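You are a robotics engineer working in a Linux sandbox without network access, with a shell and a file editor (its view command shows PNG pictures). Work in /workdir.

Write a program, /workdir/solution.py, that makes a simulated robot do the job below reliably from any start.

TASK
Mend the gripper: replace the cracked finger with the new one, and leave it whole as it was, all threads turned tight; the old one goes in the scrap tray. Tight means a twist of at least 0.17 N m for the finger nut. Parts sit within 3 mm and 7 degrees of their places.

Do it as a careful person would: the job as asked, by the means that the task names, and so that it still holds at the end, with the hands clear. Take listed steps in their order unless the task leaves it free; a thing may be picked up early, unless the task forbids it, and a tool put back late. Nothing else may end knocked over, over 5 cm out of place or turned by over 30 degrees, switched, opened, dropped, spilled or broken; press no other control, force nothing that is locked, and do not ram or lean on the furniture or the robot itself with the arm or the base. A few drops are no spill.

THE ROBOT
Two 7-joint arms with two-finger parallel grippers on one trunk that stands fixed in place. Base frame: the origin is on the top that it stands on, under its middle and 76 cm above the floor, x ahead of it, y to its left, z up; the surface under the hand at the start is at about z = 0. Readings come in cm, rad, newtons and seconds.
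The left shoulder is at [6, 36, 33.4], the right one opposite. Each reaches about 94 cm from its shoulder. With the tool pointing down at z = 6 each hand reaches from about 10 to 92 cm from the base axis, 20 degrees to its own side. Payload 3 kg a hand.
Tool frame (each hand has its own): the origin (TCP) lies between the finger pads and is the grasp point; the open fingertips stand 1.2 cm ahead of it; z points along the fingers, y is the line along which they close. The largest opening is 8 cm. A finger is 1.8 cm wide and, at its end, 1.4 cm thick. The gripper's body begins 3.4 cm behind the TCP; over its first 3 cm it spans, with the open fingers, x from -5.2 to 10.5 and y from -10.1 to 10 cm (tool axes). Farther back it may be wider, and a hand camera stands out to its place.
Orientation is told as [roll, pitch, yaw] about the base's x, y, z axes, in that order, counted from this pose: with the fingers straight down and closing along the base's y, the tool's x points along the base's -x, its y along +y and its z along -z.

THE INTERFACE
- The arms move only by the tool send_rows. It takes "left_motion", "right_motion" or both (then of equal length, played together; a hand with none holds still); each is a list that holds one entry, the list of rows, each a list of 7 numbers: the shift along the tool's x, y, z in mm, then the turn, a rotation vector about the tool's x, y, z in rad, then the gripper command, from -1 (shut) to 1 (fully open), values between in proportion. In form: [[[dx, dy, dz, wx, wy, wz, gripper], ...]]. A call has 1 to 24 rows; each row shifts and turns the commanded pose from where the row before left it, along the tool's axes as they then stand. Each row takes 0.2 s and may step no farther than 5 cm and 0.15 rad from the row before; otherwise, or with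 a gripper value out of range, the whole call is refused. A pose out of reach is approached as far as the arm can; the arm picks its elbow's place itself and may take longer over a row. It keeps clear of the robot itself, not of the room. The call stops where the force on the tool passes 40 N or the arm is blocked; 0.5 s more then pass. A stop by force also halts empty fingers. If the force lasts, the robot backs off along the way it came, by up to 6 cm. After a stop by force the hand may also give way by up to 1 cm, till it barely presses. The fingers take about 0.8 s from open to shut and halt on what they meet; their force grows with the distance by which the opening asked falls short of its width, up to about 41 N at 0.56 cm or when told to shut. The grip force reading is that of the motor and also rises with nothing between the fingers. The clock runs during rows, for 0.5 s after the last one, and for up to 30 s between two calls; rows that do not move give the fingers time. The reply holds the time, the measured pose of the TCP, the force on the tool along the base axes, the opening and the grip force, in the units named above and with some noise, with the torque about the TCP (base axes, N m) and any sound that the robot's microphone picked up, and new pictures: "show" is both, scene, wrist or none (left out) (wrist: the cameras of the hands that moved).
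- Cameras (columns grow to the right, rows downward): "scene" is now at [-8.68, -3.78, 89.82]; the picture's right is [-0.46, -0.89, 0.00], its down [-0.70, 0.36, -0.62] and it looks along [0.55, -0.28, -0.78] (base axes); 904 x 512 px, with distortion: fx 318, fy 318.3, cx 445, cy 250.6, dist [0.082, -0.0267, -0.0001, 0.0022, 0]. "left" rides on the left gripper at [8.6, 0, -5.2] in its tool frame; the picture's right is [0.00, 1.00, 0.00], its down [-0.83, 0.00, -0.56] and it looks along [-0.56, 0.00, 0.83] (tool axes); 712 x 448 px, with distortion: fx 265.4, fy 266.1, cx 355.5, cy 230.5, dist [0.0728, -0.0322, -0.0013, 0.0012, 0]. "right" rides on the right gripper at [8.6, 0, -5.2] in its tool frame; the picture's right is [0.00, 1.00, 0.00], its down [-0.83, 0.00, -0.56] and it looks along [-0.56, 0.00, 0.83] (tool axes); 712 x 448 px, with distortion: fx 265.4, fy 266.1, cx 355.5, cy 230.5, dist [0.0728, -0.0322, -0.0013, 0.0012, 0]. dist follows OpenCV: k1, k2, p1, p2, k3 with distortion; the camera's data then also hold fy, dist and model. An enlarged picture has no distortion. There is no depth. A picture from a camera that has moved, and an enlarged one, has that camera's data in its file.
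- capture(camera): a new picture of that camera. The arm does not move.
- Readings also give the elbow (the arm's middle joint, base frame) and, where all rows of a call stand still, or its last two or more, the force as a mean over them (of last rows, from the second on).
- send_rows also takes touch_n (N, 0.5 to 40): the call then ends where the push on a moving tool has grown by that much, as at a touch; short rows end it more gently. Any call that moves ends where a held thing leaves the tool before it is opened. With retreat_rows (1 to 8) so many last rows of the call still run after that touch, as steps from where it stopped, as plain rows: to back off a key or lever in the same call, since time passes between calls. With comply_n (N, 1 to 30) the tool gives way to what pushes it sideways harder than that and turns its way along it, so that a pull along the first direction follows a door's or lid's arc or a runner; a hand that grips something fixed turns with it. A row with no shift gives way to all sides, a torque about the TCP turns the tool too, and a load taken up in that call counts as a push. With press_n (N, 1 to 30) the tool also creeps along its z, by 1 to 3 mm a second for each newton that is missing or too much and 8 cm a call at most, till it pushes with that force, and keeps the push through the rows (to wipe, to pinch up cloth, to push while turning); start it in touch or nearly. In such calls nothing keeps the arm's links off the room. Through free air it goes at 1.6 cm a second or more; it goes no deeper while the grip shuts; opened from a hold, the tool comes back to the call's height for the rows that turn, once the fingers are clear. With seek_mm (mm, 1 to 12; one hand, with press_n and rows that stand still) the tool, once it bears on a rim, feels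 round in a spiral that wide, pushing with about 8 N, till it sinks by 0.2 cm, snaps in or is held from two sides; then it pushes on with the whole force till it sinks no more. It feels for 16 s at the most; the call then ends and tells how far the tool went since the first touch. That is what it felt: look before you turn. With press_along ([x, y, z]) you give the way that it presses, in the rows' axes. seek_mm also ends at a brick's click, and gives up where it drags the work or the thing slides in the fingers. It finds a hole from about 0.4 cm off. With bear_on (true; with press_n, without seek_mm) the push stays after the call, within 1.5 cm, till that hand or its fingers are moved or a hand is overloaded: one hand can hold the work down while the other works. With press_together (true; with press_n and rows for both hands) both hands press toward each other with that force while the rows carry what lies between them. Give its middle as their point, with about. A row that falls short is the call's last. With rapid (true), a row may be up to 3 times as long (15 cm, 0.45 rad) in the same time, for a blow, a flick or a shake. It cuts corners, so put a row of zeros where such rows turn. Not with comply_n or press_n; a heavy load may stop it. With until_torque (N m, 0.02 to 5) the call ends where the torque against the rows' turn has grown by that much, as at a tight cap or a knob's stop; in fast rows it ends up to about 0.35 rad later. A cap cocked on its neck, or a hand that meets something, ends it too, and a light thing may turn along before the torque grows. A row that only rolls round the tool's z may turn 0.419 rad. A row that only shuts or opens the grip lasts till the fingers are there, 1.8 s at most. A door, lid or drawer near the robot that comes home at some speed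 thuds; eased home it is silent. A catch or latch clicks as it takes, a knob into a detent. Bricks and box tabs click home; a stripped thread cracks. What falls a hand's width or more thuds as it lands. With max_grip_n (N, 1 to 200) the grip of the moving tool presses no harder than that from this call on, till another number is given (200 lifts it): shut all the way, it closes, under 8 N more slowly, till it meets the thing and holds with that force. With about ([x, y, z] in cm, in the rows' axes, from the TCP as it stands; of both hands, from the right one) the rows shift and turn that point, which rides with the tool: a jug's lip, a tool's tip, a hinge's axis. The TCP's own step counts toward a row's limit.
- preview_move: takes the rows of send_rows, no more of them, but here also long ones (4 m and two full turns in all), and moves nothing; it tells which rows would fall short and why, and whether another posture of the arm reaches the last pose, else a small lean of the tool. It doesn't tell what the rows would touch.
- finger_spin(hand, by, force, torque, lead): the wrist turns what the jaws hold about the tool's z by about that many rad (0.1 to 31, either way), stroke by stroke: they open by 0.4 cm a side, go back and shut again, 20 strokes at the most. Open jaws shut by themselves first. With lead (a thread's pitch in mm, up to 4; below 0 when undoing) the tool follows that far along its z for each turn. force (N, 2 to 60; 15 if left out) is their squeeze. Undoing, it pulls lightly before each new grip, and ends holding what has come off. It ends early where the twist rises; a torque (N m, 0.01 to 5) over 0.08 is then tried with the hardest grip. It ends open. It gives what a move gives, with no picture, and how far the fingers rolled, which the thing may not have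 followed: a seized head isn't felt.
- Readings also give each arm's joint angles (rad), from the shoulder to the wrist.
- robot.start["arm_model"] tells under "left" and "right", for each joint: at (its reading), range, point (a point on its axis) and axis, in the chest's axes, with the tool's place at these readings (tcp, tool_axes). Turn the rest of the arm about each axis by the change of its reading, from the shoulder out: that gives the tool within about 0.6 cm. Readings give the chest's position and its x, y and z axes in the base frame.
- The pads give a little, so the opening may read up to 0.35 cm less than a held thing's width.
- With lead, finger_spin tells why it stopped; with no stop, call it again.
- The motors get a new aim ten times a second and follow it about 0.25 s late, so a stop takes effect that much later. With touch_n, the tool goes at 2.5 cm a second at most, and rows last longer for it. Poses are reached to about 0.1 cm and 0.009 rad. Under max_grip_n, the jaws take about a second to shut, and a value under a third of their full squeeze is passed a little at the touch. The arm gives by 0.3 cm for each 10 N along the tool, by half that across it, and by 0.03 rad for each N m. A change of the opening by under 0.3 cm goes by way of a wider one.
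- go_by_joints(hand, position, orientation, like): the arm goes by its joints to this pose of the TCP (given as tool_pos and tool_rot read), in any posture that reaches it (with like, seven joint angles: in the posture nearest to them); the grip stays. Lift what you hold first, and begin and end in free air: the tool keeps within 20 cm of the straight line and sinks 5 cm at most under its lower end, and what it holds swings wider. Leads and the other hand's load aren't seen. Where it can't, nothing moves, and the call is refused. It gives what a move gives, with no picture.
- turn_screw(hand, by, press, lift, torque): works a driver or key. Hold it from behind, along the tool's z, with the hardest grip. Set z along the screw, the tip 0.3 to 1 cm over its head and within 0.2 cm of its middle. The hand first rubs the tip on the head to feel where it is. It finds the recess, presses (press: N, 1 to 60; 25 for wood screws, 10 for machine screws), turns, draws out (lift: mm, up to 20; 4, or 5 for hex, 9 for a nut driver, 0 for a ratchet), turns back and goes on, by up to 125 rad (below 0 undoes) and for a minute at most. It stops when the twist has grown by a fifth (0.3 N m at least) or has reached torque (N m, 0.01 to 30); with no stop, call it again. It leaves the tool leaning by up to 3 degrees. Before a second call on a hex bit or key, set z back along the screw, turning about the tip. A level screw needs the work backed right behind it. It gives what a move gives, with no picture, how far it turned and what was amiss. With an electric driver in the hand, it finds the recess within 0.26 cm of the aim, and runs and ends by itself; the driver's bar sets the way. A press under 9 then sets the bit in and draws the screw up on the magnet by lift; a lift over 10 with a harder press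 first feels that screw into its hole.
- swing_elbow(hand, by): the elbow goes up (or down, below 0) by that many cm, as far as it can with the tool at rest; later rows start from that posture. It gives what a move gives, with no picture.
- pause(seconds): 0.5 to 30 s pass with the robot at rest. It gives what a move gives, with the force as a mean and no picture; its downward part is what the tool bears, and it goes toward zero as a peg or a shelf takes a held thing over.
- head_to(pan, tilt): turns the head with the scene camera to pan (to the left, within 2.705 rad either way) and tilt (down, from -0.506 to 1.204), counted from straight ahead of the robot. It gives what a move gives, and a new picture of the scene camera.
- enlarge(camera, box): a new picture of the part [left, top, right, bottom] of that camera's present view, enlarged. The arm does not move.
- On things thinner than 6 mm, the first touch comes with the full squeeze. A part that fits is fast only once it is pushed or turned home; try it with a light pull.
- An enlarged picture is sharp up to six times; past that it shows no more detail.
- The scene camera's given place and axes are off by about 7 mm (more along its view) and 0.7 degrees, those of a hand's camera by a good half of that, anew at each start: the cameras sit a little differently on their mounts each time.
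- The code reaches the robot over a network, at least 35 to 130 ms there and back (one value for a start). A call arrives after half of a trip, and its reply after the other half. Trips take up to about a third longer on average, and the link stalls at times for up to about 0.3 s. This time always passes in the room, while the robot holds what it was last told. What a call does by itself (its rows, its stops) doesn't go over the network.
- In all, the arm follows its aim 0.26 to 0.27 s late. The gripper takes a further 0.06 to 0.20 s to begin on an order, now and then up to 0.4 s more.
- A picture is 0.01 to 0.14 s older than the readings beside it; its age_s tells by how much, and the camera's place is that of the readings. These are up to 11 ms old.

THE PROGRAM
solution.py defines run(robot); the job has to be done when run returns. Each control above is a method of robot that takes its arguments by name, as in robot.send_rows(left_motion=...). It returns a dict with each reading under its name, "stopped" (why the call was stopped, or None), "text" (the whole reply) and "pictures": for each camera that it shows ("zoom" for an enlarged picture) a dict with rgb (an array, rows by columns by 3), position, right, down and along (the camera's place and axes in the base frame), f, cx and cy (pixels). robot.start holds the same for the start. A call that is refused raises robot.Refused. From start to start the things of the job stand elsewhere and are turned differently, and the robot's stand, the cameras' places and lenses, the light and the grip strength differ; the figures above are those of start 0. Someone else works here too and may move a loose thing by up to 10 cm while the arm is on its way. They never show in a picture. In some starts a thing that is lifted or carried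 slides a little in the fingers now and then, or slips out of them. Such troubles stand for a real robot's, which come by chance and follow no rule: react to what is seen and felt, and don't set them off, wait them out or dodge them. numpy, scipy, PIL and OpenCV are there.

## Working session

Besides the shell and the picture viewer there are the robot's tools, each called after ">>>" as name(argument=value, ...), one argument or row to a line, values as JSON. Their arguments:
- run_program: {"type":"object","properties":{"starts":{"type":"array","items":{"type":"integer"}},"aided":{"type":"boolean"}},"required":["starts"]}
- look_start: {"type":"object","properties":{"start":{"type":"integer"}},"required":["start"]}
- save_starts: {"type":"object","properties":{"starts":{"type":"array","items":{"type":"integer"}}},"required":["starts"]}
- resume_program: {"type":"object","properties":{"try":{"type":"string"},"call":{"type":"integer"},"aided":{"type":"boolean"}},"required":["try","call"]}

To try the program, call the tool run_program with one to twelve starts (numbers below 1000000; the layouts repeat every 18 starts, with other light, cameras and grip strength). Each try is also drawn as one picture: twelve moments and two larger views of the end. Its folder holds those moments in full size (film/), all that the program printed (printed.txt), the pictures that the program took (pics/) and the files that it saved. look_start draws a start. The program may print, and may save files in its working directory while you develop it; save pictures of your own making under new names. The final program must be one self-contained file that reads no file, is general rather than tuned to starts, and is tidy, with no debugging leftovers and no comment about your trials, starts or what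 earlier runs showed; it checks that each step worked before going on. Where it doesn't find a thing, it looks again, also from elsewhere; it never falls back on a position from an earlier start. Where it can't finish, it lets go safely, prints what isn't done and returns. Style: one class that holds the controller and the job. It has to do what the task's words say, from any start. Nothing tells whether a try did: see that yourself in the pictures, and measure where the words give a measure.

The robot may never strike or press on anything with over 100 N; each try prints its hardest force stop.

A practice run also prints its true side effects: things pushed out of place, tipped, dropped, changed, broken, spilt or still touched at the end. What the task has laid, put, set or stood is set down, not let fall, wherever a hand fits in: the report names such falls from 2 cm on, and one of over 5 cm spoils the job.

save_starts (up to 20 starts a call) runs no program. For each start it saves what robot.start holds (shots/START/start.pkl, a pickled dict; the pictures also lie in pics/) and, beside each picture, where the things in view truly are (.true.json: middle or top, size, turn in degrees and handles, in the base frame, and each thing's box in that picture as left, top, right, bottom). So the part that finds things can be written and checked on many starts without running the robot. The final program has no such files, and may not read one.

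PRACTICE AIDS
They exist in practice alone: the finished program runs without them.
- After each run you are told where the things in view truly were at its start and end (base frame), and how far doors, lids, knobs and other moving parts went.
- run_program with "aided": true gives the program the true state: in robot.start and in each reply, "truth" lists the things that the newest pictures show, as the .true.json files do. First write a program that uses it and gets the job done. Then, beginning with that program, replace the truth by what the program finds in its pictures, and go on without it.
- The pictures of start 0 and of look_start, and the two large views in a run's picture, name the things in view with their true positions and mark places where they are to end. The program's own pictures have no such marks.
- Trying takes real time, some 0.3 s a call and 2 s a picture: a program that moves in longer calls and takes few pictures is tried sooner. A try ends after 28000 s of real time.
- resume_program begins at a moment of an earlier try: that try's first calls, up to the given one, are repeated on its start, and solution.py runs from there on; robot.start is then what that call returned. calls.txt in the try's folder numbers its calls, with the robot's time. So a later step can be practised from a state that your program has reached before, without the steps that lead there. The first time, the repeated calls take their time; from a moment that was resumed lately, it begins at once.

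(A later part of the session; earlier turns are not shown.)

```bash
cd /workdir && sed -n 420,830p dev/sol.py
```

```text
            self.now = self.robot.swing_elbow(hand="right", by=25)
            self.log("   elbow", before, self.now["right_joint angles"], round(norm(self.now["right_elbow"] - self.posture(self.aim).elbow), 1), self.now["stopped"], (self.tool() - self.aim)[:3, 3].round(2))  #D

    def approach(self, goal, point=(0, 0, 0), tolerance=0.05):
        """Comes down to a pose in short steps that take out the arm's play at a point of the tool's frame."""
        bias = np.zeros(3)
        for k, height in enumerate((1.0, 0.6, 0.3, 0, 0, 0)):
            if not self.move(shifted(raised(goal, height), bias), step=0.5, still=1, touch_n=4):
                return False
            error = apply(raised(goal, height), point) - apply(self.tool(), point)
            if k >= 3 and norm(error[:2]) < tolerance:
                break
            bias += 0.7 * error
        self.log("   approach", k, error.round(2), "q3", self.now["right_joint angles"][2])  #D
        return True

    # ------------------------------------------------------------ keeping clear

    def level(self):
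        """Height of the board's top."""
        return self.gripper[2, 3] - GRIPPER_HEIGHT

    def studs(self, side):
        """The stretch of the two studs of one side that no part covers."""
        found = []
        for y in (-STUD_Y, STUD_Y):
            on = [p.kind for p in self.parts if p.state == "mounted" and p.seat[0, 3] * side > 0 and p.seat[1, 3] * y > -1]
            if not any(kind is NUT for kind in on):
                low = (0, BAR_SEAT, NUT_SEAT)[len(on)]
                stud = lathe((0.29, low), (0.29, STUD_TOP - 0.1), (0.21, STUD_TOP), sides=12)
                found.append((stud + (side * STUD_X, y, 0), "steel"))
        return found

    def solids(self, without=()):
        """Everything whose place is known, apart from what the hand holds."""
        if self.gripper is None:
            return []
        found = placed(self.gripper, HOUSING + self.studs(1))
        for part in self.parts:
            if part.state in ("mounted", "loose") and not any(part is other for other in without):
                found += placed(part.pose, part.kind.solids)
        return found

    def walls(self, without=(), aloft=False, sunk=0.0):
        """The obstacles as bounding planes, each drawn down to the table. Aloft, all low things count as one slab."""
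        shapes = [corners for corners, _ in self.solids(without)] + self.keep_out
        if self.gripper is not None:
            shapes.append(box(-200, 200, -200, 200, -1, self.level() + (6.8 if aloft else 0)))
        shapes = [np.vstack([corners - (0, 0, sunk), corners * (1, 1, 0) - (0, 0, 20)]) for corners in shapes]
        return [(corners.min(0) - 2, corners.max(0) + 2, planes_of(corners)) for corners in shapes]

    @staticmethod
    def jaws(opening):
        return [((shape + (0, opening / 2, 0)) * (1, side, 1), None) for shape in (PAD, KNUCKLE) for side in (1, -1)]

    def hand_points(self, opening=None):
        """Points on the hand and its load, each with the extra room it needs."""
        jaws = np.vstack([skin(corners, 0.5) for corners, _ in self.jaws(opening or self.opening)])
        if self.held and not opening:
            jaws = np.vstack([jaws] + [apply(self.held.hold, skin(c, 0.6)) for c, _ in self.held.kind.solids])
        return np.vstack([jaws, HAND_BODY]), np.r_[np.zeros(len(jaws)), np.full(len(HAND_BODY), 0.4)]

    @staticmethod
    def room(pose, points, walls):
        """How far the points, each with the room that it needs, stay from the walls; up to 2 cm."""
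        places, needs, least = apply(pose, points[0]), points[1], 2.0
        lows, highs = places - needs[:, None], places + needs[:, None]
        for low, high, planes in walls:
            near = ((highs > low) & (lows < high)).all(1)
            if near.any():
                least = min(least, ((places[near] @ planes[:, :3].T + planes[:, 3]).max(1) - needs[near]).min())
        return least

    def arm_room(self, pose, walls):
        return self.room(np.eye(4), self.posture(pose).links, walls)

    def above(self, pose, height, room=1.0, opening=None):
        """The pose raised by that height at least, and till the hand is that far over everything."""
        walls, points = self.walls(aloft=True), self.hand_points(opening)
        while self.room(raised(pose, height - room + 1), points, walls) < 1:
            height += 0.5
        return raised(pose, height)

    def strain(self, pose, opening, walls):
        """What speaks against putting the hand at a pose from above: 0 for nothing, infinite where it cannot go."""
        lean = np.arccos(np.clip(-pose[2, 2], -1, 1))
        if lean > 1.2 or self.room(pose, self.hand_points(opening), walls) < 0.08:
            return np.inf
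        arm = self.posture(pose)
        spare, links = min(arm.spare, self.posture(raised(pose, 6)).spare), self.room(np.eye(4), arm.links, walls)
        if spare < 0.1 or links < 0.3:
            return np.inf
        body = self.room(pose, (HAND_BODY, np.zeros(len(HAND_BODY))), walls)
        return lean + 0.3 * abs(arm.joints[4]) + 1.5 * max(0, 0.5 - spare) + 0.5 * max(0, 1.6 - body) + 0.6 * (2 - links)

    # ------------------------------------------------------------ pictures

    @staticmethod
    def camera_pose(picture):
        pose = np.eye(4)
        left, _, right = np.linalg.svd(np.transpose([picture["right"], picture["down"], picture["along"]]))
        pose[:3, :3], pose[:3, 3] = left @ right, picture["position"]
        return pose

    def picture(self, points=None, margin=10):
        """An enlarged picture of the points, or the hand camera's whole view."""
        self.move(still=2)
        size = np.array(self.lens["rgb"].shape[1::-1])
        low, high = np.zeros(2), size
        if points is not None:
            seen = apply(inv(self.tool() @ self.mount @ self.mount_error), points)
            rays = np.clip(seen[:, :2] / np.maximum(seen[:, 2:], 1), -1.3, 1.3)
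            square, (k1, k2) = (rays ** 2).sum(1, keepdims=True), self.lens["dist"][:2]
            pixels = rays * (1 + k1 * square + k2 * square ** 2) * self.lens["f"] + (self.lens["cx"], self.lens["cy"])
            low = np.clip(pixels.min(0) - margin, 0, size - 40)
            high = np.clip(pixels.max(0) + margin, low + 40, size)
        reply = self.robot.enlarge(camera="right", box=[int(v) for v in (*low, *high)])
        self.note_truth(reply)  #D
        self.mount = inv(self.tool()) @ self.camera_pose(reply["pictures"]["zoom"])
        return self.view_of(reply["pictures"]["zoom"])

    def view_of(self, picture):
        """A picture with its camera, the solids of the jaws, and how well each pixel fits each part's colour."""
        rgb = np.asarray(picture["rgb"], np.float32)
        soft = cv2.GaussianBlur(rgb, (0, 0), 1.0) + 10
        red, blue = np.log(soft[..., 0] / soft[..., 1]), np.log(soft[..., 2] / soft[..., 1])
        if self.white is None:
            grey = (abs(red) < 0.15) & (abs(blue) < 0.15) & (soft[..., 1] > 80)
            self.white = np.median(red[grey]), np.median(blue[grey])
        red, blue = red - self.white[0], blue - self.white[1]
        colours = {"blue": ramp(blue - red, 0.3, 0.55), "red": ramp(red - abs(blue), 0.14, 0.3),
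                   "brass": ramp(-blue, 0.15, 0.33) * ramp(red / np.maximum(-blue, 0.1), 0.46, 0.36),
                   "beige": ramp(red - blue - self.board_warmth, 0.06, 0.11) * ramp(np.maximum(red, -1.4 * blue), 0.55, 0.4),
                   "grey": ramp(np.hypot(red, blue), 0.2, 0.1)}
        nominal = self.camera_pose(picture)
        tool = nominal @ inv(self.mount)
        return Record(rgb=rgb, colours=colours, warmth=red - blue, f=picture["f"],
                      centre=np.array([picture["cx"], picture["cy"]]), nominal=nominal, camera=nominal @ self.mount_error,
                      tool=tool, jaws=placed(tool, self.jaws(self.opening)),
                      load=placed(tool @ self.held.hold, self.held.kind.solids) if self.held else [])

    @staticmethod
    def project(view, points):
        seen = (points - view.camera[:3, 3]) @ view.camera[:3, :3]
        return seen[..., :2] / np.maximum(seen[..., 2:], 0.5) * view.f + view.centre

    @staticmethod
    def rays(view, pixels):
        """Directions through the pixels, scaled to a depth of one."""
        return np.c_[(pixels - view.centre) / view.f, np.ones(len(pixels))] @ view.camera[:3, :3].T

    def sample(self, view, image, points):
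        pixels = self.project(view, points).astype(np.float32)
        return cv2.remap(image.astype(np.float32), pixels[..., 0], pixels[..., 1], cv2.INTER_LINEAR)

    @staticmethod
    def meets(origin, rays, planes, depth):
        """Which rays enter a solid before that depth."""
        slope = rays @ planes[:, :3].T
        reach = -(planes[:, :3] @ origin + planes[:, 3] + 0.01) / np.where(slope == 0, 1e-9, slope)
        enter, leave = np.where(slope < 0, reach, 0).max(1), np.where(slope >= 0, reach, np.inf).min(1)
        return (enter < leave) & (enter < depth)

    def edges(self, view, pixels, normals, colour, reach):
        """Seeks, along each normal, the edge where the colour ends. Gives its place and whether there is one."""
        offsets = np.arange(-reach - 4, reach + 4.01, 0.5)
        lines = (pixels[:, None] + offsets[:, None] * normals[:, None]).astype(np.float32)

        def along(image):
            return cv2.remap(image.astype(np.float32), lines[..., 0], lines[..., 1], cv2.INTER_LINEAR,
                             borderMode=cv2.BORDER_REPLICATE)

        rgb = along(view.rgb)
        slope = norm(gaussian_filter1d(rgb, 2.0, axis=1, order=1), axis=2)
        if colour == "steel":
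            ends = 0.6 + 0.4 * (rgb[:, :-16].sum(2) < rgb[:, 16:].sum(2))
        else:
            fits = along(view.colours[colour])
            ends = np.clip(fits[:, :-16] - fits[:, 16:], 0, 1)
        before, here, after = slope[:, 7:-9], slope[:, 8:-8], slope[:, 9:-7]
        peak = (here >= before) & (here > after)
        best = (np.sqrt(here) * ends * peak * (1 - 0.5 * (offsets[8:-8] / reach) ** 2)).argmax(1)
        at = np.arange(len(pixels)), best
        offset = offsets[best + 8] + 0.25 * (before - after)[at] / np.minimum((before - 2 * here + after)[at], -1e-6)
        return pixels + normals * offset[:, None], (ends[at] > 0.4) & peak[at] & (here[at] > 2)

    def outline(self, view, solids, others, reach):
        """Pairs points on the visible outline of the solids with edges in the picture."""
        everything = solids + others + view.jaws + view.load
        planes = [planes_of(corners) for corners, _ in everything]
        eye, size, rows = view.camera[:3, 3], np.array(view.rgb.shape[1::-1]), [np.zeros((0, 9))]
        for k, (corners, colour) in enumerate(solids):
            if colour is None:
                continue
            flat = self.project(view, corners)
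            start = cv2.convexHull(flat.astype(np.float32), returnPoints=False)[:, 0]
            end = np.roll(start, -1)
            lengths = norm(flat[end] - flat[start], axis=1)
            marks = np.r_[0, np.cumsum(lengths)]
            way = np.arange(2.5, min(marks[-1], 5000), 5)
            side = np.searchsorted(marks, way) - 1
            i, j, share = start[side], end[side], (way - marks[side]) / lengths[side]
            points = corners[i] + (corners[j] - corners[i]) * share[:, None]
            pixels, depth = self.project(view, points), (points - eye) @ view.camera[:3, 2]
            normals = (flat[j] - flat[i])[:, ::-1] * (1, -1) / lengths[side, None]
            normals *= np.sign(((pixels - flat.mean(0)) * normals).sum(1))[:, None]
            free = (pixels > 3).all(1) & (pixels < size - 4).all(1)
            outside, inside = self.rays(view, pixels + 3 * normals), self.rays(view, pixels - 3 * normals)
            for m, (_, other) in enumerate(everything):
                if m != k and free.any():
                    free &= ~self.meets(eye, outside, planes[m], np.inf if other == colour else depth - 0.3)
                    free &= ~self.meets(eye, inside, planes[m], depth - 0.3)
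            if free.any():
                found, valid = self.edges(view, pixels[free], normals[free], colour, reach)
                base = sum(len(earlier) for earlier, _ in solids[:k])
                rows.append(np.c_[i[free] + base, j[free] + base, share[free], found, normals[free], valid,
                                  np.full(len(valid), k)])
        rows = np.vstack(rows)
        return Record(i=rows[:, 0].astype(int), j=rows[:, 1].astype(int), share=rows[:, 2:3], found=rows[:, 3:5],
                      normals=rows[:, 5:7], valid=rows[:, 7] > 0, solid=rows[:, 8].astype(int))

    def misfit(self, view, solids, pairs):
        corners = corners_of(solids)
        points = corners[pairs.i] + (corners[pairs.j] - corners[pairs.i]) * pairs.share
        return ((self.project(view, points) - pairs.found) * pairs.normals).sum(1)

    def solve(self, views, pairs, model, x, spread, scale):
        def residuals(x):
            errors = np.concatenate([self.misfit(v, model(x, v), p)[p.valid] for v, p in zip(views, pairs)])
            return np.r_[np.sign(errors) * scale * np.sqrt(np.log1p((errors / scale) ** 2)), x / spread]

        return least_squares(residuals, x, x_scale=np.minimum(spread, 1), max_nfev=12).x

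    def fit(self, views, model, spread, others=(), reaches=(25, 12, 6, 4), x=None):
        """The parameters, expected within their spread of zero, that lay model(x, view) on the pictures' edges."""
        spread = np.array(spread, float)
        x = np.zeros(len(spread)) if x is None else x
        for reach in reaches:
            pairs = [self.outline(view, model(x, view), list(others), reach) for view in views]
            x = self.solve(views, pairs, model, x, spread, max(0.7, reach / 6))
        return x

    def support(self, views, solids, others):
        """The share of the solids' visible outline that the pictures bear out."""
        good = total = 0
        for view in views:
            pairs = self.outline(view, solids, others, 5)
            slack = max(2.0, 0.05 * view.f / norm(corners_of(solids).mean(0) - view.camera[:3, 3]))
            good += (pairs.valid & (abs(self.misfit(view, solids, pairs)) < slack)).sum()
            total += len(pairs.valid)
        return good / max(total, 25)

    def paint(self, view, solids, shape, colour=None):
        """Where the solids show that colour, or without one where they show at all."""
        mask = np.zeros(shape, np.uint8)
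        depths = [(corners - view.camera[:3, 3]) @ view.camera[:3, 2] for corners, _ in solids]
        for k in np.argsort([-depth.mean() for depth in depths]):
            if depths[k].min() > 0.5:
                hull = cv2.convexHull((self.project(view, solids[k][0]) * 16).astype(np.int32))
                cv2.fillConvexPoly(mask, hull, int(colour is None or solids[k][1] == colour), shift=4)
        return mask > 0

    def cutout(self, view, part, middle):
        """A small copy of the picture round a point: where it has the part's colour, and where the part could show."""
        colour, eye = part.kind.colour, view.camera[:3, 3]
        scale = 32 * max(1, (middle - eye) @ view.camera[:3, 2]) / (size_of(part.kind) * view.f)
        offset = 48 - self.project(view, middle) * scale
        cut = Record(camera=view.camera, f=view.f * scale, centre=view.centre * scale + offset)
        shrink = np.c_[np.eye(2) * scale, offset]
        hiding = [(corners, other) for corners, other in self.solids([part]) + view.jaws + view.load
                  if other == colour or (corners[:, 2].max() > middle[2] + 1
                                         and norm(corners.mean(0) - eye) < norm(middle - eye))]
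        cut.open = ((cv2.warpAffine(np.ones(view.rgb.shape[:2], np.uint8), shrink, (96, 96)) > 0)
                    & (cv2.dilate(self.paint(cut, hiding, (96, 96)).astype(np.uint8), np.ones((3, 3))) == 0))
        seen = (cv2.warpAffine(view.colours[colour], shrink, (96, 96)) > 0.5) & cut.open
        _, labels = cv2.connectedComponents(cv2.morphologyEx(seen.astype(np.uint8), cv2.MORPH_OPEN, np.ones((3, 3))))
        cut.seen = np.isin(labels, labels[30:66, 30:66]) & (labels > 0)
        return cut

    def likeness(self, cut, part, pose):
        """How well the part at that pose covers what shows of its colour (0 to 1), and its drawn shape."""
        drawn = self.paint(cut, placed(pose, part.kind.solids), (96, 96), part.kind.colour)
        shown = drawn & cut.open
        return (shown & cut.seen).sum() / max((shown | cut.seen).sum(), 0.5 * drawn.sum(), 1), shown

    # ------------------------------------------------------------ finding things

    @staticmethod
    def resting(kind, rest, at, yaw):
        """The pose of a part that lies with the direction rest downward, its middle over the point at."""
        down = np.array(rest) / norm(rest)
        axis = np.cross(down, (0, 0, -1)) if abs(down[2]) < 0.999 else np.array([0, 1.0, 0])
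        pose = frame(yaw=yaw) @ nudge((0, 0, 0), axis / norm(axis) * np.arccos(-down[2]))
        middle, bottom = apply(pose, kind.middle), apply(pose, corners_of(kind.solids))[:, 2].min()
        return shifted(pose, (at[0] - middle[0], at[1] - middle[1], at[2] - bottom))

    def patches(self, view, part):
        """Patches of a part's colour that nothing known explains: the ray through each, and its area at depth one."""
        colour = part.kind.colour
        known = [solid for solid in self.solids([part]) if solid[1] == colour] + view.jaws + view.load
        known = cv2.dilate(self.paint(view, known, view.rgb.shape[:2]).astype(np.uint8), np.ones((7, 7)))
        mask = ((view.colours[colour] > 0.5) & (known == 0)).astype(np.uint8)
        _, _, stats, centres = cv2.connectedComponentsWithStats(cv2.morphologyEx(mask, cv2.MORPH_OPEN, np.ones((3, 3))))
        return [(ray, area / view.f ** 2) for ray, area in zip(self.rays(view, centres[1:]), stats[1:, cv2.CC_STAT_AREA])
                if area > 40]

    def sightings(self, views, part):
        """Points on or near the board at which both pictures show a patch of the part's colour and size."""
        eyes, size, found = [view.camera[:3, 3] for view in views], size_of(part.kind), []
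        for pair in product(*(self.patches(view, part) for view in views)):
            point, gap = crossing(eyes, [ray for ray, _ in pair])
            areas = [area * ((point - eye) @ view.camera[:3, 2] / size) ** 2 for (_, area), eye, view in zip(pair, eyes, views)]
            top = self.gripper[2, 3] + 8 if norm(point[:2] - self.gripper[:2, 3]) < 13 else self.level() + 6
            if (gap < 0.3 * size and -2 < point[2] < top and 0.2 < min(areas) and max(areas) < 4
                    and cv2.pointPolygonTest(self.board, tuple(point[:2]), True) > -15):
                found.append(point)
        return found

    def guesses(self, views, part, middle, turns=()):
        """For each way the part can lie, the pose that covers its colour round a point best, as (likeness, pose).

        The poses are then tilted by steps of the given sizes, for a part that leans on something.
        """
        kind, cuts = part.kind, [self.cutout(view, part, middle) for view in views]
        if min(cut.seen.sum() for cut in cuts) < 30:
            return []

        def centre(masks):
            rays = [self.rays(cut, np.argwhere(mask).mean(0)[None, ::-1])[0] for cut, mask in zip(cuts, masks)]
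            return crossing([cut.camera[:3, 3] for cut in cuts], rays)[0]

        def centred(pose):
            pose = shifted(pose, target - apply(pose, kind.middle))
            shown = [self.likeness(cut, part, pose)[1] for cut in cuts]
            if all(mask.any() for mask in shown):
                pose = shifted(pose, target - centre(shown))
            return np.mean([self.likeness(cut, part, pose)[0] for cut in cuts]), pose

        target, found = centre([cut.seen for cut in cuts]), []
        for rest in kind.rests:
            best = max((centred(self.resting(kind, rest, middle, yaw)) for yaw in np.arange(24) * np.pi / 12), key=first)
            for turn in turns:
                for axis in np.vstack([np.eye(3)[::-1], -np.eye(3)[::-1]]):
                    tried = centred(nudge((0, 0, 0), axis * turn) @ best[1])
                    if tried[0] > best[0] + 0.015 * (axis[2] == 0):
                        best = tried
            found.append(best)
        return sorted(found, key=first, reverse=True)

    def refine(self, views, part, pose):
        """Fits a loose part to the edges in the pictures. With only one of them, its height and tilt stay."""
        pivot, others = frame(apply(pose, part.kind.middle)), self.solids([part])
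        freedom = 0.5 if len(views) > 1 else 0.02
        x = self.fit(views, lambda x, _: placed(adjusted(pose, pivot, x), part.kind.solids),
                     [1, 1, freedom, freedom / 8, freedom / 8, 0.3], others)
        pose = adjusted(pose, pivot, x)
        support = self.support(views, placed(pose, part.kind.solids), others)
        self.log("   refine", part.name, self.pp(pose), "mid", apply(pose, part.kind.middle).round(2), "tilt", round(np.degrees(np.arccos(pose[2, 2]))), "moved", x.round(2), "support", round(support, 2))  #D
        self.draw(views[0], placed(pose, part.kind.solids), f"refine{support:.2f}")  #D
        return support, pose

    def looking(self, target, yaw, lean, distance, across=(0, 0)):
        """The tool pose that shows a point from that distance, off the picture's middle by across."""
        pose = frame(yaw=yaw, pitch=lean) @ FINGERS_DOWN
        camera, ray = pose @ self.mount, np.r_[across, 1]
        return shifted(pose, target - camera[:3, 3] - camera[:3, :3] @ ray / norm(ray) * distance)

    def look_down(self, x, y, height):
        """Holds the camera high over a point, or as near to it as the arm reaches, looking straight down."""
        target = np.array([x, y, 0.0])
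        for inward, yaw in product(np.arange(12) * 0.05, self.rearward + [self.azimuth(target)]):
            pose = self.looking(target + inward * (self.shoulder - target) * (1, 1, 0), yaw,
                                np.arcsin(-self.mount[0, 2]), height)
            if self.posture(pose).spare > 0.15:
                break
        self.travel(self.above(pose, 0))

    def close_views(self, part, pose):
        """Two pictures of a loose part from different sides."""
        target, views, walls = apply(pose, part.kind.middle), [], self.walls(aloft=True)
        blocks = [planes_of(corners) for corners, _ in self.solids([part])]
        corners, points, yaw = apply(pose, corners_of(part.kind.solids)), self.hand_points(), self.angles(self.aim)[0]
        options = []
        for heading in np.linspace(*self.yaw_range(target), 12):
            for lean, distance in ((0.15, 20), (0.3, 26), (0.5, 24), (0, 30), (0.6, 32)):
                tool = self.looking(target, heading, lean, distance, (0, -0.1))
                eye = (tool @ self.mount)[:3, 3]
                if min(self.room(tool, points, walls), self.arm_room(tool, walls)) > 1 and self.posture(tool).spare > 0.15:
                    hidden = np.any([self.meets(eye, corners - eye, planes, 0.97) for planes in blocks], 0).mean()
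                    options.append((4 * hidden + distance / 20 + lean + 0.1 * abs(heading - yaw),
                                    (eye - target) / distance, tool))
        for _ in range(2):
            if options:
                _, sight, tool = min(options, key=first)
                options = [option for option in options if norm(option[1] - sight) > 0.5]
                self.travel(tool)
                views.append(self.picture(corners, 30))
        return views

    def search(self, part):
        """Looks for a loose part from above, first round where it was last, then all over the board and beside it."""
        last = self.gripper[:3, 3] if part.pose is None else part.pose[:3, 3]
        spots = [last + self.gripper[:3, :3] @ (x, y, 0) for x, y in ((0, -8), (10, 2), (-10, 0), (0, 10))]
        spots += [apply(self.gripper, (x, y, 0)) for x, y in ((18, 8), (28, -6), (12, -18), (-8, -18), (-24, -6), (-10, 8))]
        part.state, views, doubtful = "lost", [], []
        for x, y, _ in spots:
            self.look_down(x, y, 42)
            view = self.picture(box(x - 26, x + 26, y - 26, y + 26, 0, 0))
            leads = []
            for pair in ([view, other] for other in views[::-1] if norm(other.camera[:3, 3] - view.camera[:3, 3]) > 8):
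                for point in self.sightings(pair, part):
```

```bash
cd /workdir && sed -n 830,1210p dev/sol.py
```

```text
                for point in self.sightings(pair, part):
                    if all(norm(point - lead[2]) > 2 for lead in leads + doubtful):
                        leads += [(*guess, point, pair) for guess in self.guesses(pair, part, point)[:1] if guess[0] > 0.5]
            views.append(view)
            self.log("  search", part.name, [(round(l[0], 2), l[2].round(1)) for l in leads])  #D
            for _, pose, point, pair in sorted(leads, key=first, reverse=True)[:3]:
                doubtful.append((*self.confirm(part, pose, pair), point))
                if doubtful[-1][0] > 0.7:
                    return self.found(part, doubtful[-1][1])
        certainty, pose, _ = max(doubtful, key=first, default=(0, None, None))
        if certainty < 0.55:
            raise RuntimeError(f"the {part.name} is nowhere to be seen")
        self.found(part, pose)

    def confirm(self, part, pose, far_views):
        """Takes a close look at what seems to be the part. Gives how sure it is (0 to 1), and its pose."""
        views, best = (self.close_views(part, pose) + far_views)[:2], (0, pose)
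        middle = apply(pose, part.kind.middle)
        guesses = self.guesses(views, part, middle)[:2] + self.guesses(views, part, middle, (0.4, 0.25, 0.15, 0.08))[:3]
        self.log("   guesses", [round(g[0], 2) for g in guesses])  #D
        guesses = [guess for likeness, guess in guesses if likeness > 0.5]
        guesses += [seat for _, seat in self.seats(part)[:1] if norm(apply(seat, part.kind.middle) - middle) < 2]
        for guess in guesses:
            support, pose = self.refine(views, part, guess)
            if apply(pose, corners_of(part.kind.solids))[:, 2].min() > self.level() - BOARD_THICKNESS - 0.6:
                shown = min(self.shows(view, part, pose) for view in views)
                best = max(best, ((support + shown) / 2 + 0.12 * (self.seated(part, pose) is not None), pose), key=first)
        self.log("   confirm", part.name, round(best[0], 2))  #D
        return best

    def seated(self, part, pose):
        """Where a part is on its studs at about that pose, its exact pose there; else None."""
        for turn in part.kind.turns if part is not self.tray else ():
            off = inv(self.gripper @ part.seat) @ pose @ turn
            if (norm(off[:2, 3]) < 0.3 and off[2, 2] > 0.99 and abs(yaw_of(off)) < 0.2
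                    and -0.3 < off[2, 3] < 0.3 + THREAD_LENGTH * (part.kind is NUT)):
                return raised(self.gripper @ part.seat, max(0, off[2, 3]) * (part.kind is NUT))
        return None

    def found(self, part, pose):
        """Notes where a part is: back on its studs, or loose."""
        seat = self.seated(part, pose)
        part.state, part.pose = ("loose", pose) if seat is None else ("mounted", seat)
        if part is self.tray:
            part.pose = frame((*apply(pose, TRAY.middle)[:2], self.level()), yaw_of(pose))
        self.log("  FOUND", part.name, part.state, apply(pose, part.kind.middle).round(2), self.pp(pose))  #D

    def shows(self, view, part, pose):
        """How well a picture's colours bear out that the part is at that pose (0 to 1)."""
        likeness = self.likeness(self.cutout(view, part, apply(pose, part.kind.middle)), part, pose)[0]
        self.log("   shows", part.name, round(likeness, 2))  #D
        return likeness

    def review(self):
        """Looks whether the loose things are still where they were, and finds those that are not."""
        if all(part.state != "lost" for part in self.parts):
            self.look_down(*self.board.mean(0), 46)
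            view = self.picture(np.c_[self.board, np.zeros(4)], 25)
            for part in [p for p in self.parts if p.state == "loose"]:
                if self.shows(view, part, part.pose) < (0.62 if part is self.tray else 0.4):
                    part.state = "lost"
        self.find_lost()

    def find_lost(self):
        for part in self.parts:
            if part.state == "lost":
                self.search(part)

    def place_gripper(self, pose):
        for part in self.parts:
            if part.state == "mounted":
                part.pose = pose @ (part.seat if part.pose is None else inv(self.gripper) @ part.pose)
        self.gripper = pose

    def spot_gripper(self, view):
        """The level pose at which the colours of the mounted parts fit a picture from above best."""
        cell, eye = 0.4, view.camera[:3, 3]
        grid = np.stack(np.meshgrid(*[np.arange(-100, 101) * cell] * 2, [0]), -1)[:, :, 0] + eye * (1, 1, 0)
        height = BOARD_THICKNESS + GRIPPER_HEIGHT if self.gripper is None else self.gripper[2, 3]
        marks = {}
        for part in self.parts:
            for mark in apply(part.seat, part.kind.marks) if part.state == "mounted" else ():
                colour = part.kind.colour
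                image = 1 - view.colours["blue"] if colour == "beige" else view.colours[colour]
                layer = cv2.blur(self.sample(view, image, grid + (0, 0, height + mark[2])), (3, 3))
                marks.setdefault(colour, []).append((mark * (1, 1, 0), layer))
        best = (0, None)
        yaws = np.arange(120) * np.pi / 60 if self.gripper is None else yaw_of(self.gripper) + np.linspace(-1, 1, 41)
        for yaw in yaws:
            score = np.prod([np.mean([np.roll(layer, -(apply(frame(yaw=yaw), mark)[1::-1] / cell).round().astype(int), (0, 1))
                                      for mark, layer in group], 0) for group in marks.values()], 0)
            score = cv2.GaussianBlur(score, (0, 0), 1)
            if score.max() > best[0]:
                best = score.max(), frame(grid[np.unravel_index(score.argmax(), score.shape)] + (0, 0, height), yaw)
        self.log("  spot_gripper", round(best[0], 2), best[1] is not None and self.pp(best[1]))  #D
        return best[1] if best[0] > 0.12 else None

    def assembly(self, pose):
        """The mounted parts on a gripper at that pose. The cracked finger stands out too little to be fitted."""
        return [(corners, None if part is self.old else colour) for part in self.parts if part.state == "mounted"
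                for corners, colour in placed(pose @ part.seat, part.kind.solids)]

    def find_gripper(self):
        """Looks over the right arm's side of the table, from several places if need be. Gives the wide picture."""
        for out, aside in ((47, 8), (45, 28), (42, -10), (30, 10), (60, 14)):
            self.look_down(self.shoulder[0] + out, self.shoulder[1] + aside, 52)
            wide = self.picture()
            guess = self.spot_gripper(wide)
            if guess is None:
                continue
            view = self.picture(corners_of(self.assembly(guess)), 20)
            x = self.fit([view], lambda x, _: self.assembly(guess @ frame(x[:3], x[3])), [2, 2, 0.3, 0.2])
            pose = guess @ frame(x[:3], x[3])
            support = self.support([view], self.assembly(pose), [])
            self.log("  gripper", self.pp(pose), round(support, 2)); self.draw(view, self.assembly(pose), "gripper")  #D
            if support > 0.4:
                self.place_gripper(pose)
                return wide
        raise RuntimeError("the gripper is nowhere to be seen")

    def find_board(self, view):
        """Outlines the even grey patch round the gripper, and the leaflet that leans back behind it."""
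        cell, ground = 0.5, raised(self.gripper, -GRIPPER_HEIGHT)
        plan = np.stack(np.meshgrid(*[np.arange(-90, 91) * cell] * 2, [0]), -1)[:, :, 0]
        grid, distance = apply(ground, plan), norm(plan, axis=2)
        grey, light = self.sample(view, view.colours["grey"], grid) > 0.5, self.sample(view, view.rgb[..., 1], grid)
        light /= np.median(light[grey & (distance > 8) & (distance < 14)])

        def areas(mask):
            return cv2.connectedComponents(cv2.morphologyEx(mask.astype(np.uint8), cv2.MORPH_OPEN, np.ones((5, 5))))[1]

        labels = areas(grey & (light > 0.72))
        patch = np.isin(labels, labels[distance < 10]) & (labels > 0)
        self.board_warmth = np.median(self.sample(view, view.warmth, grid)[patch])
        self.board = cv2.boxPoints(cv2.minAreaRect(grid[patch][:, :2].astype(np.float32)))
        side = np.sign(inv(self.gripper)[1, 3])
        self.rearward = [yaw_of(self.gripper) + side * np.pi / 2]
        behind = plan[..., 1] * side > (plan[patch][:, 1] * side).max() + 1.5
        labels = areas(grey & (light > 0.45) & behind)
        sizes = np.bincount(labels[labels > 0], minlength=1) * cell ** 2
        foot = plan[labels == sizes.argmax() if sizes.max() > 250 else behind]
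        foot = foot[ConvexHull(foot[:, :2]).vertices]
        self.keep_out = [apply(ground, np.vstack([foot + (x * wide, back * side, z) for x in (-1, 1) for wide, back, z
                                                  in ((1, -0.5, 0), (3, 6.5, 27), (3, 50, 27))]))]
        self.log("  board", apply(inv(self.gripper), np.c_[self.board, np.zeros(4)])[:, :2].round(1).tolist(), side, sizes.max(), foot[:, :2].tolist())  #D

    def calibrate(self):
        """Measures how the camera sits on the hand, from views of the gripper that differ in every way."""
        start, middle, views, pairs = self.gripper, apply(self.gripper, (0, 0, 3)), [], []
        for turn, lean, distance, across in ((-1.8, 0.55, 30, (0.55, -0.1)), (-1.8, 0.25, 28, (-0.55, -0.3)),
                                             (-0.3, 0, 22, (0, -0.25)), (1.3, 0, 23, (0.3, -0.35)),
                                             (1.3, 0.7, 30, (-0.3, -0.1)), (2.3, 0.15, 22, (0, -0.25))):
            pose = self.above(self.looking(middle, np.mean(self.yaw_range(middle)) + turn, lean, distance, across), 0, 2)
            if self.posture(pose).spare < 0.1:
                continue
            self.travel(pose)
            view = self.picture(corners_of(self.assembly(start)), 18)
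            x = self.fit([view], lambda x, _: self.assembly(start @ nudge(x[:3], x[3:])), [1, 1, 1, 0.02, 0.02, 0.05],
                         reaches=(50, 30, 15, 8))
            views.append(view)
            pairs.append(self.outline(view, self.assembly(start @ nudge(x[:3], x[3:])), [], 6))
        mounted = [part for part in self.parts if part.state == "mounted"]

        def poses(x):
            gripper = start @ frame(x[6:9], x[9])
            return [gripper @ part.seat @ nudge((a, b, 0), (0, 0, c)) for part, (a, b, c) in zip(mounted, x[10:].reshape(-1, 3))]

        def model(x, view):
            back = view.camera @ inv(view.nominal @ nudge(x[:3], x[3:6]))
            return [(corners, None if part is self.old else colour) for part, pose in zip(mounted, poses(x))
                    for corners, colour in placed(back @ pose, part.kind.solids)]

        spread = np.r_[[0.5] * 3, [0.02] * 3, 3, 3, 3, 0.3, np.ravel([self.play(part)[[0, 1, 3]] for part in mounted])]
        x = self.solve(views, pairs, model, np.zeros(len(spread)), spread, 3)
        x = self.fit(views, model, spread, reaches=(6, 4), x=x)
        self.mount_error, self.gripper = nudge(x[:3], x[3:6]), start @ frame(x[6:9], x[9])
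        for part, pose in zip(mounted, poses(x)):
            part.pose = pose
        for view in views:
            view.camera = view.nominal @ self.mount_error
        support = self.support(views, model(x, views[0]), [])
        self.log("calibrated", len(views), x[:6].round(4), self.pp(self.gripper), round(support, 2), x[10:].round(2))  #D
        if len(views) < 4 or support < 0.45:
            self.mount_error = np.eye(4)
            raise RuntimeError("the pictures of the gripper do not agree")

    @staticmethod
    def play(part):
        """How far a mounted part may sit off its seat: along x, y and z, and turned."""
        return np.array([0.004, 0.004, 0.02, 1e-4] if part.kind is NUT else [0.03, 0.03, 0.02, 0.01])

    def inspect(self, side=1, fresh=None):
        """Measures one side of the gripper from three directions, and makes sure that the part fresh is on it."""
        middle = apply(self.gripper, (side * STUD_X, 0, 0))
        yaws = np.mean(self.yaw_range(middle)) + np.array([-2.1, 0, 2.1])
        if self.angles(self.aim)[0] > yaws[1]:
            yaws = yaws[::-1]
        self.travel(frame(middle + (0, 0, 11.5), yaws[0]) @ FINGERS_DOWN, 8)
        views = []
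        for yaw in yaws:
            self.roll(self.angles(self.aim)[0] - yaw)
            views.append(self.picture(apply(self.gripper, box(3.2, 8.6, -3.6, 3.6, 0, 5.9) * (side, 1, 1)), 6))
        shown = [p for p in self.parts if p.state == "mounted" and p.seat[0, 3] * side > 0]
        pivot, studs = self.gripper @ frame((side * STUD_X, 0, 0)), placed(self.gripper, self.studs(side))

        def poses(x):
            change = pivot @ frame(x[:3], x[3]) @ inv(pivot)
            return change, [change @ self.gripper @ raised(part.seat, (inv(self.gripper) @ part.pose)[2, 3] - part.seat[2, 3])
                            @ nudge(own[:3], (0, 0, own[3])) for part, own in zip(shown, x[4:].reshape(-1, 4))]

        def model(x, _):
            change, found = poses(x)
            return placed(change, studs) + [s for part, pose in zip(shown, found) for s in placed(pose, part.kind.solids)]

        others = [s for p in self.parts if p.state in ("mounted", "loose") and not any(p is q for q in shown)
                  for s in placed(p.pose, p.kind.solids)]
        spread = np.r_[0.3, 0.3, 0.02, 0.02, np.ravel([self.play(p) * ((4, 4, 10, 2) if p is fresh else 1) for p in shown])]
        x = self.fit(views, model, spread, others, reaches=(20, 12, 6, 4))
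        support = self.support(views, model(x, None), others)
        self.log("  inspect", side, x[:4].round(3), "support", round(support, 2), x[4:].round(2))  #D
        self.draw(views[1], model(x, None), "inspect")  #D
        if support < 0.4:
            before = self.gripper
            self.find_gripper()
            if fresh is not None and np.allclose(apply(before, (STUD_X, 0, 0)), apply(self.gripper, (STUD_X, 0, 0)), atol=0.6):
                fresh.state = "lost"
            raise RuntimeError("the gripper does not look as expected")
        change, found = poses(x)
        self.place_gripper(change @ self.gripper)
        for part, pose in zip(shown, found):
            part.pose = pose
        if fresh is not None:
            support = self.support(views, placed(fresh.pose, fresh.kind.solids), self.solids([fresh]))
            self.log("   fresh", fresh.name, self.pp(inv(self.gripper @ fresh.seat) @ fresh.pose), round(support, 2))  #D
            if support < 0.4:
                fresh.state = "lost"
                raise RuntimeError(f"the {fresh.name} is not on its studs")

    def survey(self):
        """Finds the gripper and the board, and measures the camera."""
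        self.find_board(self.find_gripper())
        self.calibrate()

    def measure_hold(self, part):
        """Looks how the part sits in the jaws, where it may have slid."""
        kind = part.kind
        view = self.picture(apply(self.tool() @ part.hold, corners_of(kind.solids)), 22)
        view.load = []
        # A nut mirrors the jaws, so its outline counts for nothing in front of them.
        others, pivot = self.solids() + [(corners, "brass") for corners, _ in view.jaws], frame((0, 0, 0.4))
        spread = [0.1, 0.03, 0.1, 0.004, 0.05, 0.004] if kind is NUT else [0.3, 0.1, 0.3, 0.02, 0.1, 0.03]
        cut = self.cutout(view, part, apply(view.tool @ part.hold, kind.middle))
        # One picture does not tell how far off a nut is, so a nut is taken to slide downward only.
        down, across = -view.tool[2, :3] * (1, 0, 1), [0] if kind is NUT else np.linspace(-0.9, 0.9, 7)
        slides = [adjusted(part.hold, pivot, (*(down * drop + (x, 0, 0)), 0, turn, 0))
                  for x, drop, turn in product(across, np.linspace(-0.3, 1.2, 6), np.linspace(-0.6, 0.6, 9))]
        best = (0, None)
        for guess in (part.hold, max(slides, key=lambda hold: self.likeness(cut, part, view.tool @ hold)[0])):
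            x = self.fit([view], lambda x, _: placed(view.tool @ adjusted(guess, pivot, x), kind.solids), spread, others)
            hold = adjusted(guess, pivot, x)
            support = self.support([view], placed(view.tool @ hold, kind.solids), others)
            self.log("   hold", part.name, self.pp(hold @ part.grasp.pose), "support", round(support, 2), "w", self.now["right_grip_width"])  #D
            if support > best[0] + 0.12:
                best = support, hold
            if support > 0.8:
                break
        if best[0] > 0.4:
            part.hold = best[1]
        self.draw(view, placed(view.tool @ part.hold, kind.solids), "hold")  #D

    # ------------------------------------------------------------ picking and placing

    def seats(self, part):
        """The poses in which a part can be put on its studs."""
        if part is self.tray:
            return []
        seat = raised(self.gripper @ part.seat, THREAD_LENGTH * (part.kind is NUT))
        return [(0, seat @ turn) for turn in part.kind.turns]

    def free_spots(self, part, downs=((0, 0, -1),), count=24, apart=0):
        """Poses to set a part down in, one of downs downward: near the work, clear of the board's rim and of things."""
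        work, spots, size = apply(self.gripper, (STUD_X, 0, 0))[:2], [], 0.85 * size_of(part.kind)
        shapes = [cv2.convexHull(corners[:, :2].astype(np.float32)) for corners, _ in self.solids([part])]
        for x in np.arange(-36, 36, 2.0):
            for y in np.arange(-24, 24, 2.0):
                at = apply(self.gripper, (x, y, -GRIPPER_HEIGHT))
                rim = cv2.pointPolygonTest(self.board, tuple(at[:2]), True) - size
                gap = min(-cv2.pointPolygonTest(shape, tuple(at[:2]), True) for shape in shapes) - size
                housing = -cv2.pointPolygonTest(shapes[0], tuple(at[:2]), True)
                if rim > 0 and gap > 1 and housing > 6:
                    spots.append((0.02 * norm(at[:2] - work) + 0.08 * max(0, 6 - rim) + 0.1 * max(0, 6 - gap)
                                  + 0.15 * max(0, 12.5 - housing) + (rim < 1 or gap < 2.5), at))
        chosen = []
        for cost, at in sorted(spots, key=first):
            if all(norm(at - other) > apart for _, other in chosen):
                chosen.append((cost, at))
        return [(cost, self.resting(part.kind, down, at, yaw)) for cost, at in chosen[:count]
                for down in downs for yaw in yaw_of(self.gripper) + np.arange(8) * np.pi / 4]

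    def tray_spots(self, part):
        return [(0.3 * abs(y) + (k > 0), self.resting(part.kind, rest, apply(self.tray.pose, (0, y, TRAY_FLOOR)), yaw))
                for k, rest in enumerate(part.kind.rests) for y in (0, -2, 2)
                for yaw in yaw_of(self.tray.pose) + np.arange(4) * np.pi / 2]

    def easiest(self, options, hold, opening, walls, yaw):
        """Of (cost, pose of the part), the one that suits the hand best with this hold, and what it costs."""
        ranked = []
        for cost, pose in options:
            tool = pose @ inv(hold)
            if tool[2, 2] < -0.35:
                ranked.append((cost + 0.08 * abs(self.angles(tool)[0] - yaw), np.arccos(min(1, -tool[2, 2])), pose))
        best = (np.inf, None)
        for cost, lean, pose in sorted(ranked, key=lambda r: r[0] + r[1]):
            if cost + lean >= best[0]:
                break
            best = min(best, (cost + self.strain(pose @ inv(hold), opening, walls), pose), key=first)
        return best

    def plan(self, part, goals, choices):
        """Of the choices, the best grasp that suits both the part as it lies and one of the goals, or None."""
        here, others, there = self.walls(), self.walls([part]), self.walls([part], sunk=0.15)
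        poses, yaw = [(0, part.pose @ turn) for turn in part.kind.turns], self.angles(self.aim)[0]
        best = (np.inf, None, None)
        for grasp in sorted(choices, key=lambda choice: choice.cost):
            if grasp.cost >= best[0]:
                break
            cost, pose = self.easiest(poses if grasp.width else poses[:1], inv(grasp.entry), grasp.opening, here, yaw)
            if cost + grasp.cost < best[0]:
                tool, shut = pose @ grasp.entry, self.hand_points(grasp.width or grasp.opening - 1)
                if self.room(tool, shut, others) > 0.05:
                    cost += self.easiest(goals, inv(grasp.pose), grasp.opening, there, self.angles(tool)[0])[0]
                    best = min(best, (cost + grasp.cost, grasp, pose), key=first)
        if best[1] is not None:
            part.pose = best[2]
            self.log("  plan", part.name, round(best[0], 2), "grasp", self.pp(best[1].pose @ FINGERS_DOWN), best[1].width, best[1].opening, "tool", self.pp(part.pose @ best[1].pose @ FINGERS_DOWN))  #D
        return best[1]

    @staticmethod
    def all_grasps(part):
        """A part's own grasps, and rough ones from every side, in which it may turn as the jaws shut."""
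        kind, found = part.kind, list(part.kind.grasps)
        points = np.vstack([skin(corners, 0.3) for corners, _ in kind.solids])
        for site, yaw, lean in product(kind.sites, np.arange(24) * np.pi / 12, (0, *either_way(0.25, 0.45), -0.65, -0.85)):
            at = inv(part.pose) @ frame(apply(part.pose, site), yaw_of(part.pose) + yaw, lean)
            x, y, z = apply(inv(at), points).T
            between = y[(abs(x) < 1.1) & (z > -1)]
            width = np.ptp(between)
            at, cost = at @ frame((0, between.min() + width / 2, 0)), 1 + width + 0.4 * norm(np.subtract(site, kind.middle))
            if width < 5:
                found += grasps(at, [0], [0], (0.4, 0.8, 1.15), None, width + 1, cost)
                for aside in either_way((7 - width) / 2):
                    found += grasps(at, [0], [0], (0.4, 1.0), None, 8, cost + 3, aside)
        return found

    def righting(self, part):
        """The part, a grasp and goals on the board that get it upright or nearer to that; None if there are none."""
        for rest in part.kind.rests:
            if rest[2] == -1 or np.arccos(-rest[2]) < tilt_of(part) - 0.3:
                flat = self.resting(part.kind, rest, (0, 0, 0), 0)[:3, :3]
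                tip = part.kind.tip if rest[2] == -1 else 0.25
                tipped = [frame(yaw=k * np.pi / 2, pitch=tip)[:3, :3] @ (0, 0, -1) @ flat for k in range(4)]
                spots = self.free_spots(part, [rest], 12)
                spots += [(cost + 1, pose) for cost, pose in self.free_spots(part, tipped, 6)]
                grasp = self.plan(part, spots, part.kind.grasps)
                if grasp is not None:
                    return part, grasp, spots
        return None

    def shifting(self, part):
        """The same for a move into the open, where it stays on the same side; goals to right it from come first."""
        start, downs, handy = part.pose, [-part.pose[2, :3]], []
        for cost, pose in self.free_spots(part, downs, 6, apart=5):
            part.pose = pose
            if len(handy) < 8 and self.righting(part):
                handy.append((cost - 5, pose))
        part.pose, spots = start, handy + self.free_spots(part, downs)
        grasp = self.plan(part, spots, self.all_grasps(part))
        return grasp and (part, grasp, spots)

    def clearing(self, part):
        """The same for the nearest loose part that may be in the hand's way, with goals farther off."""
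```

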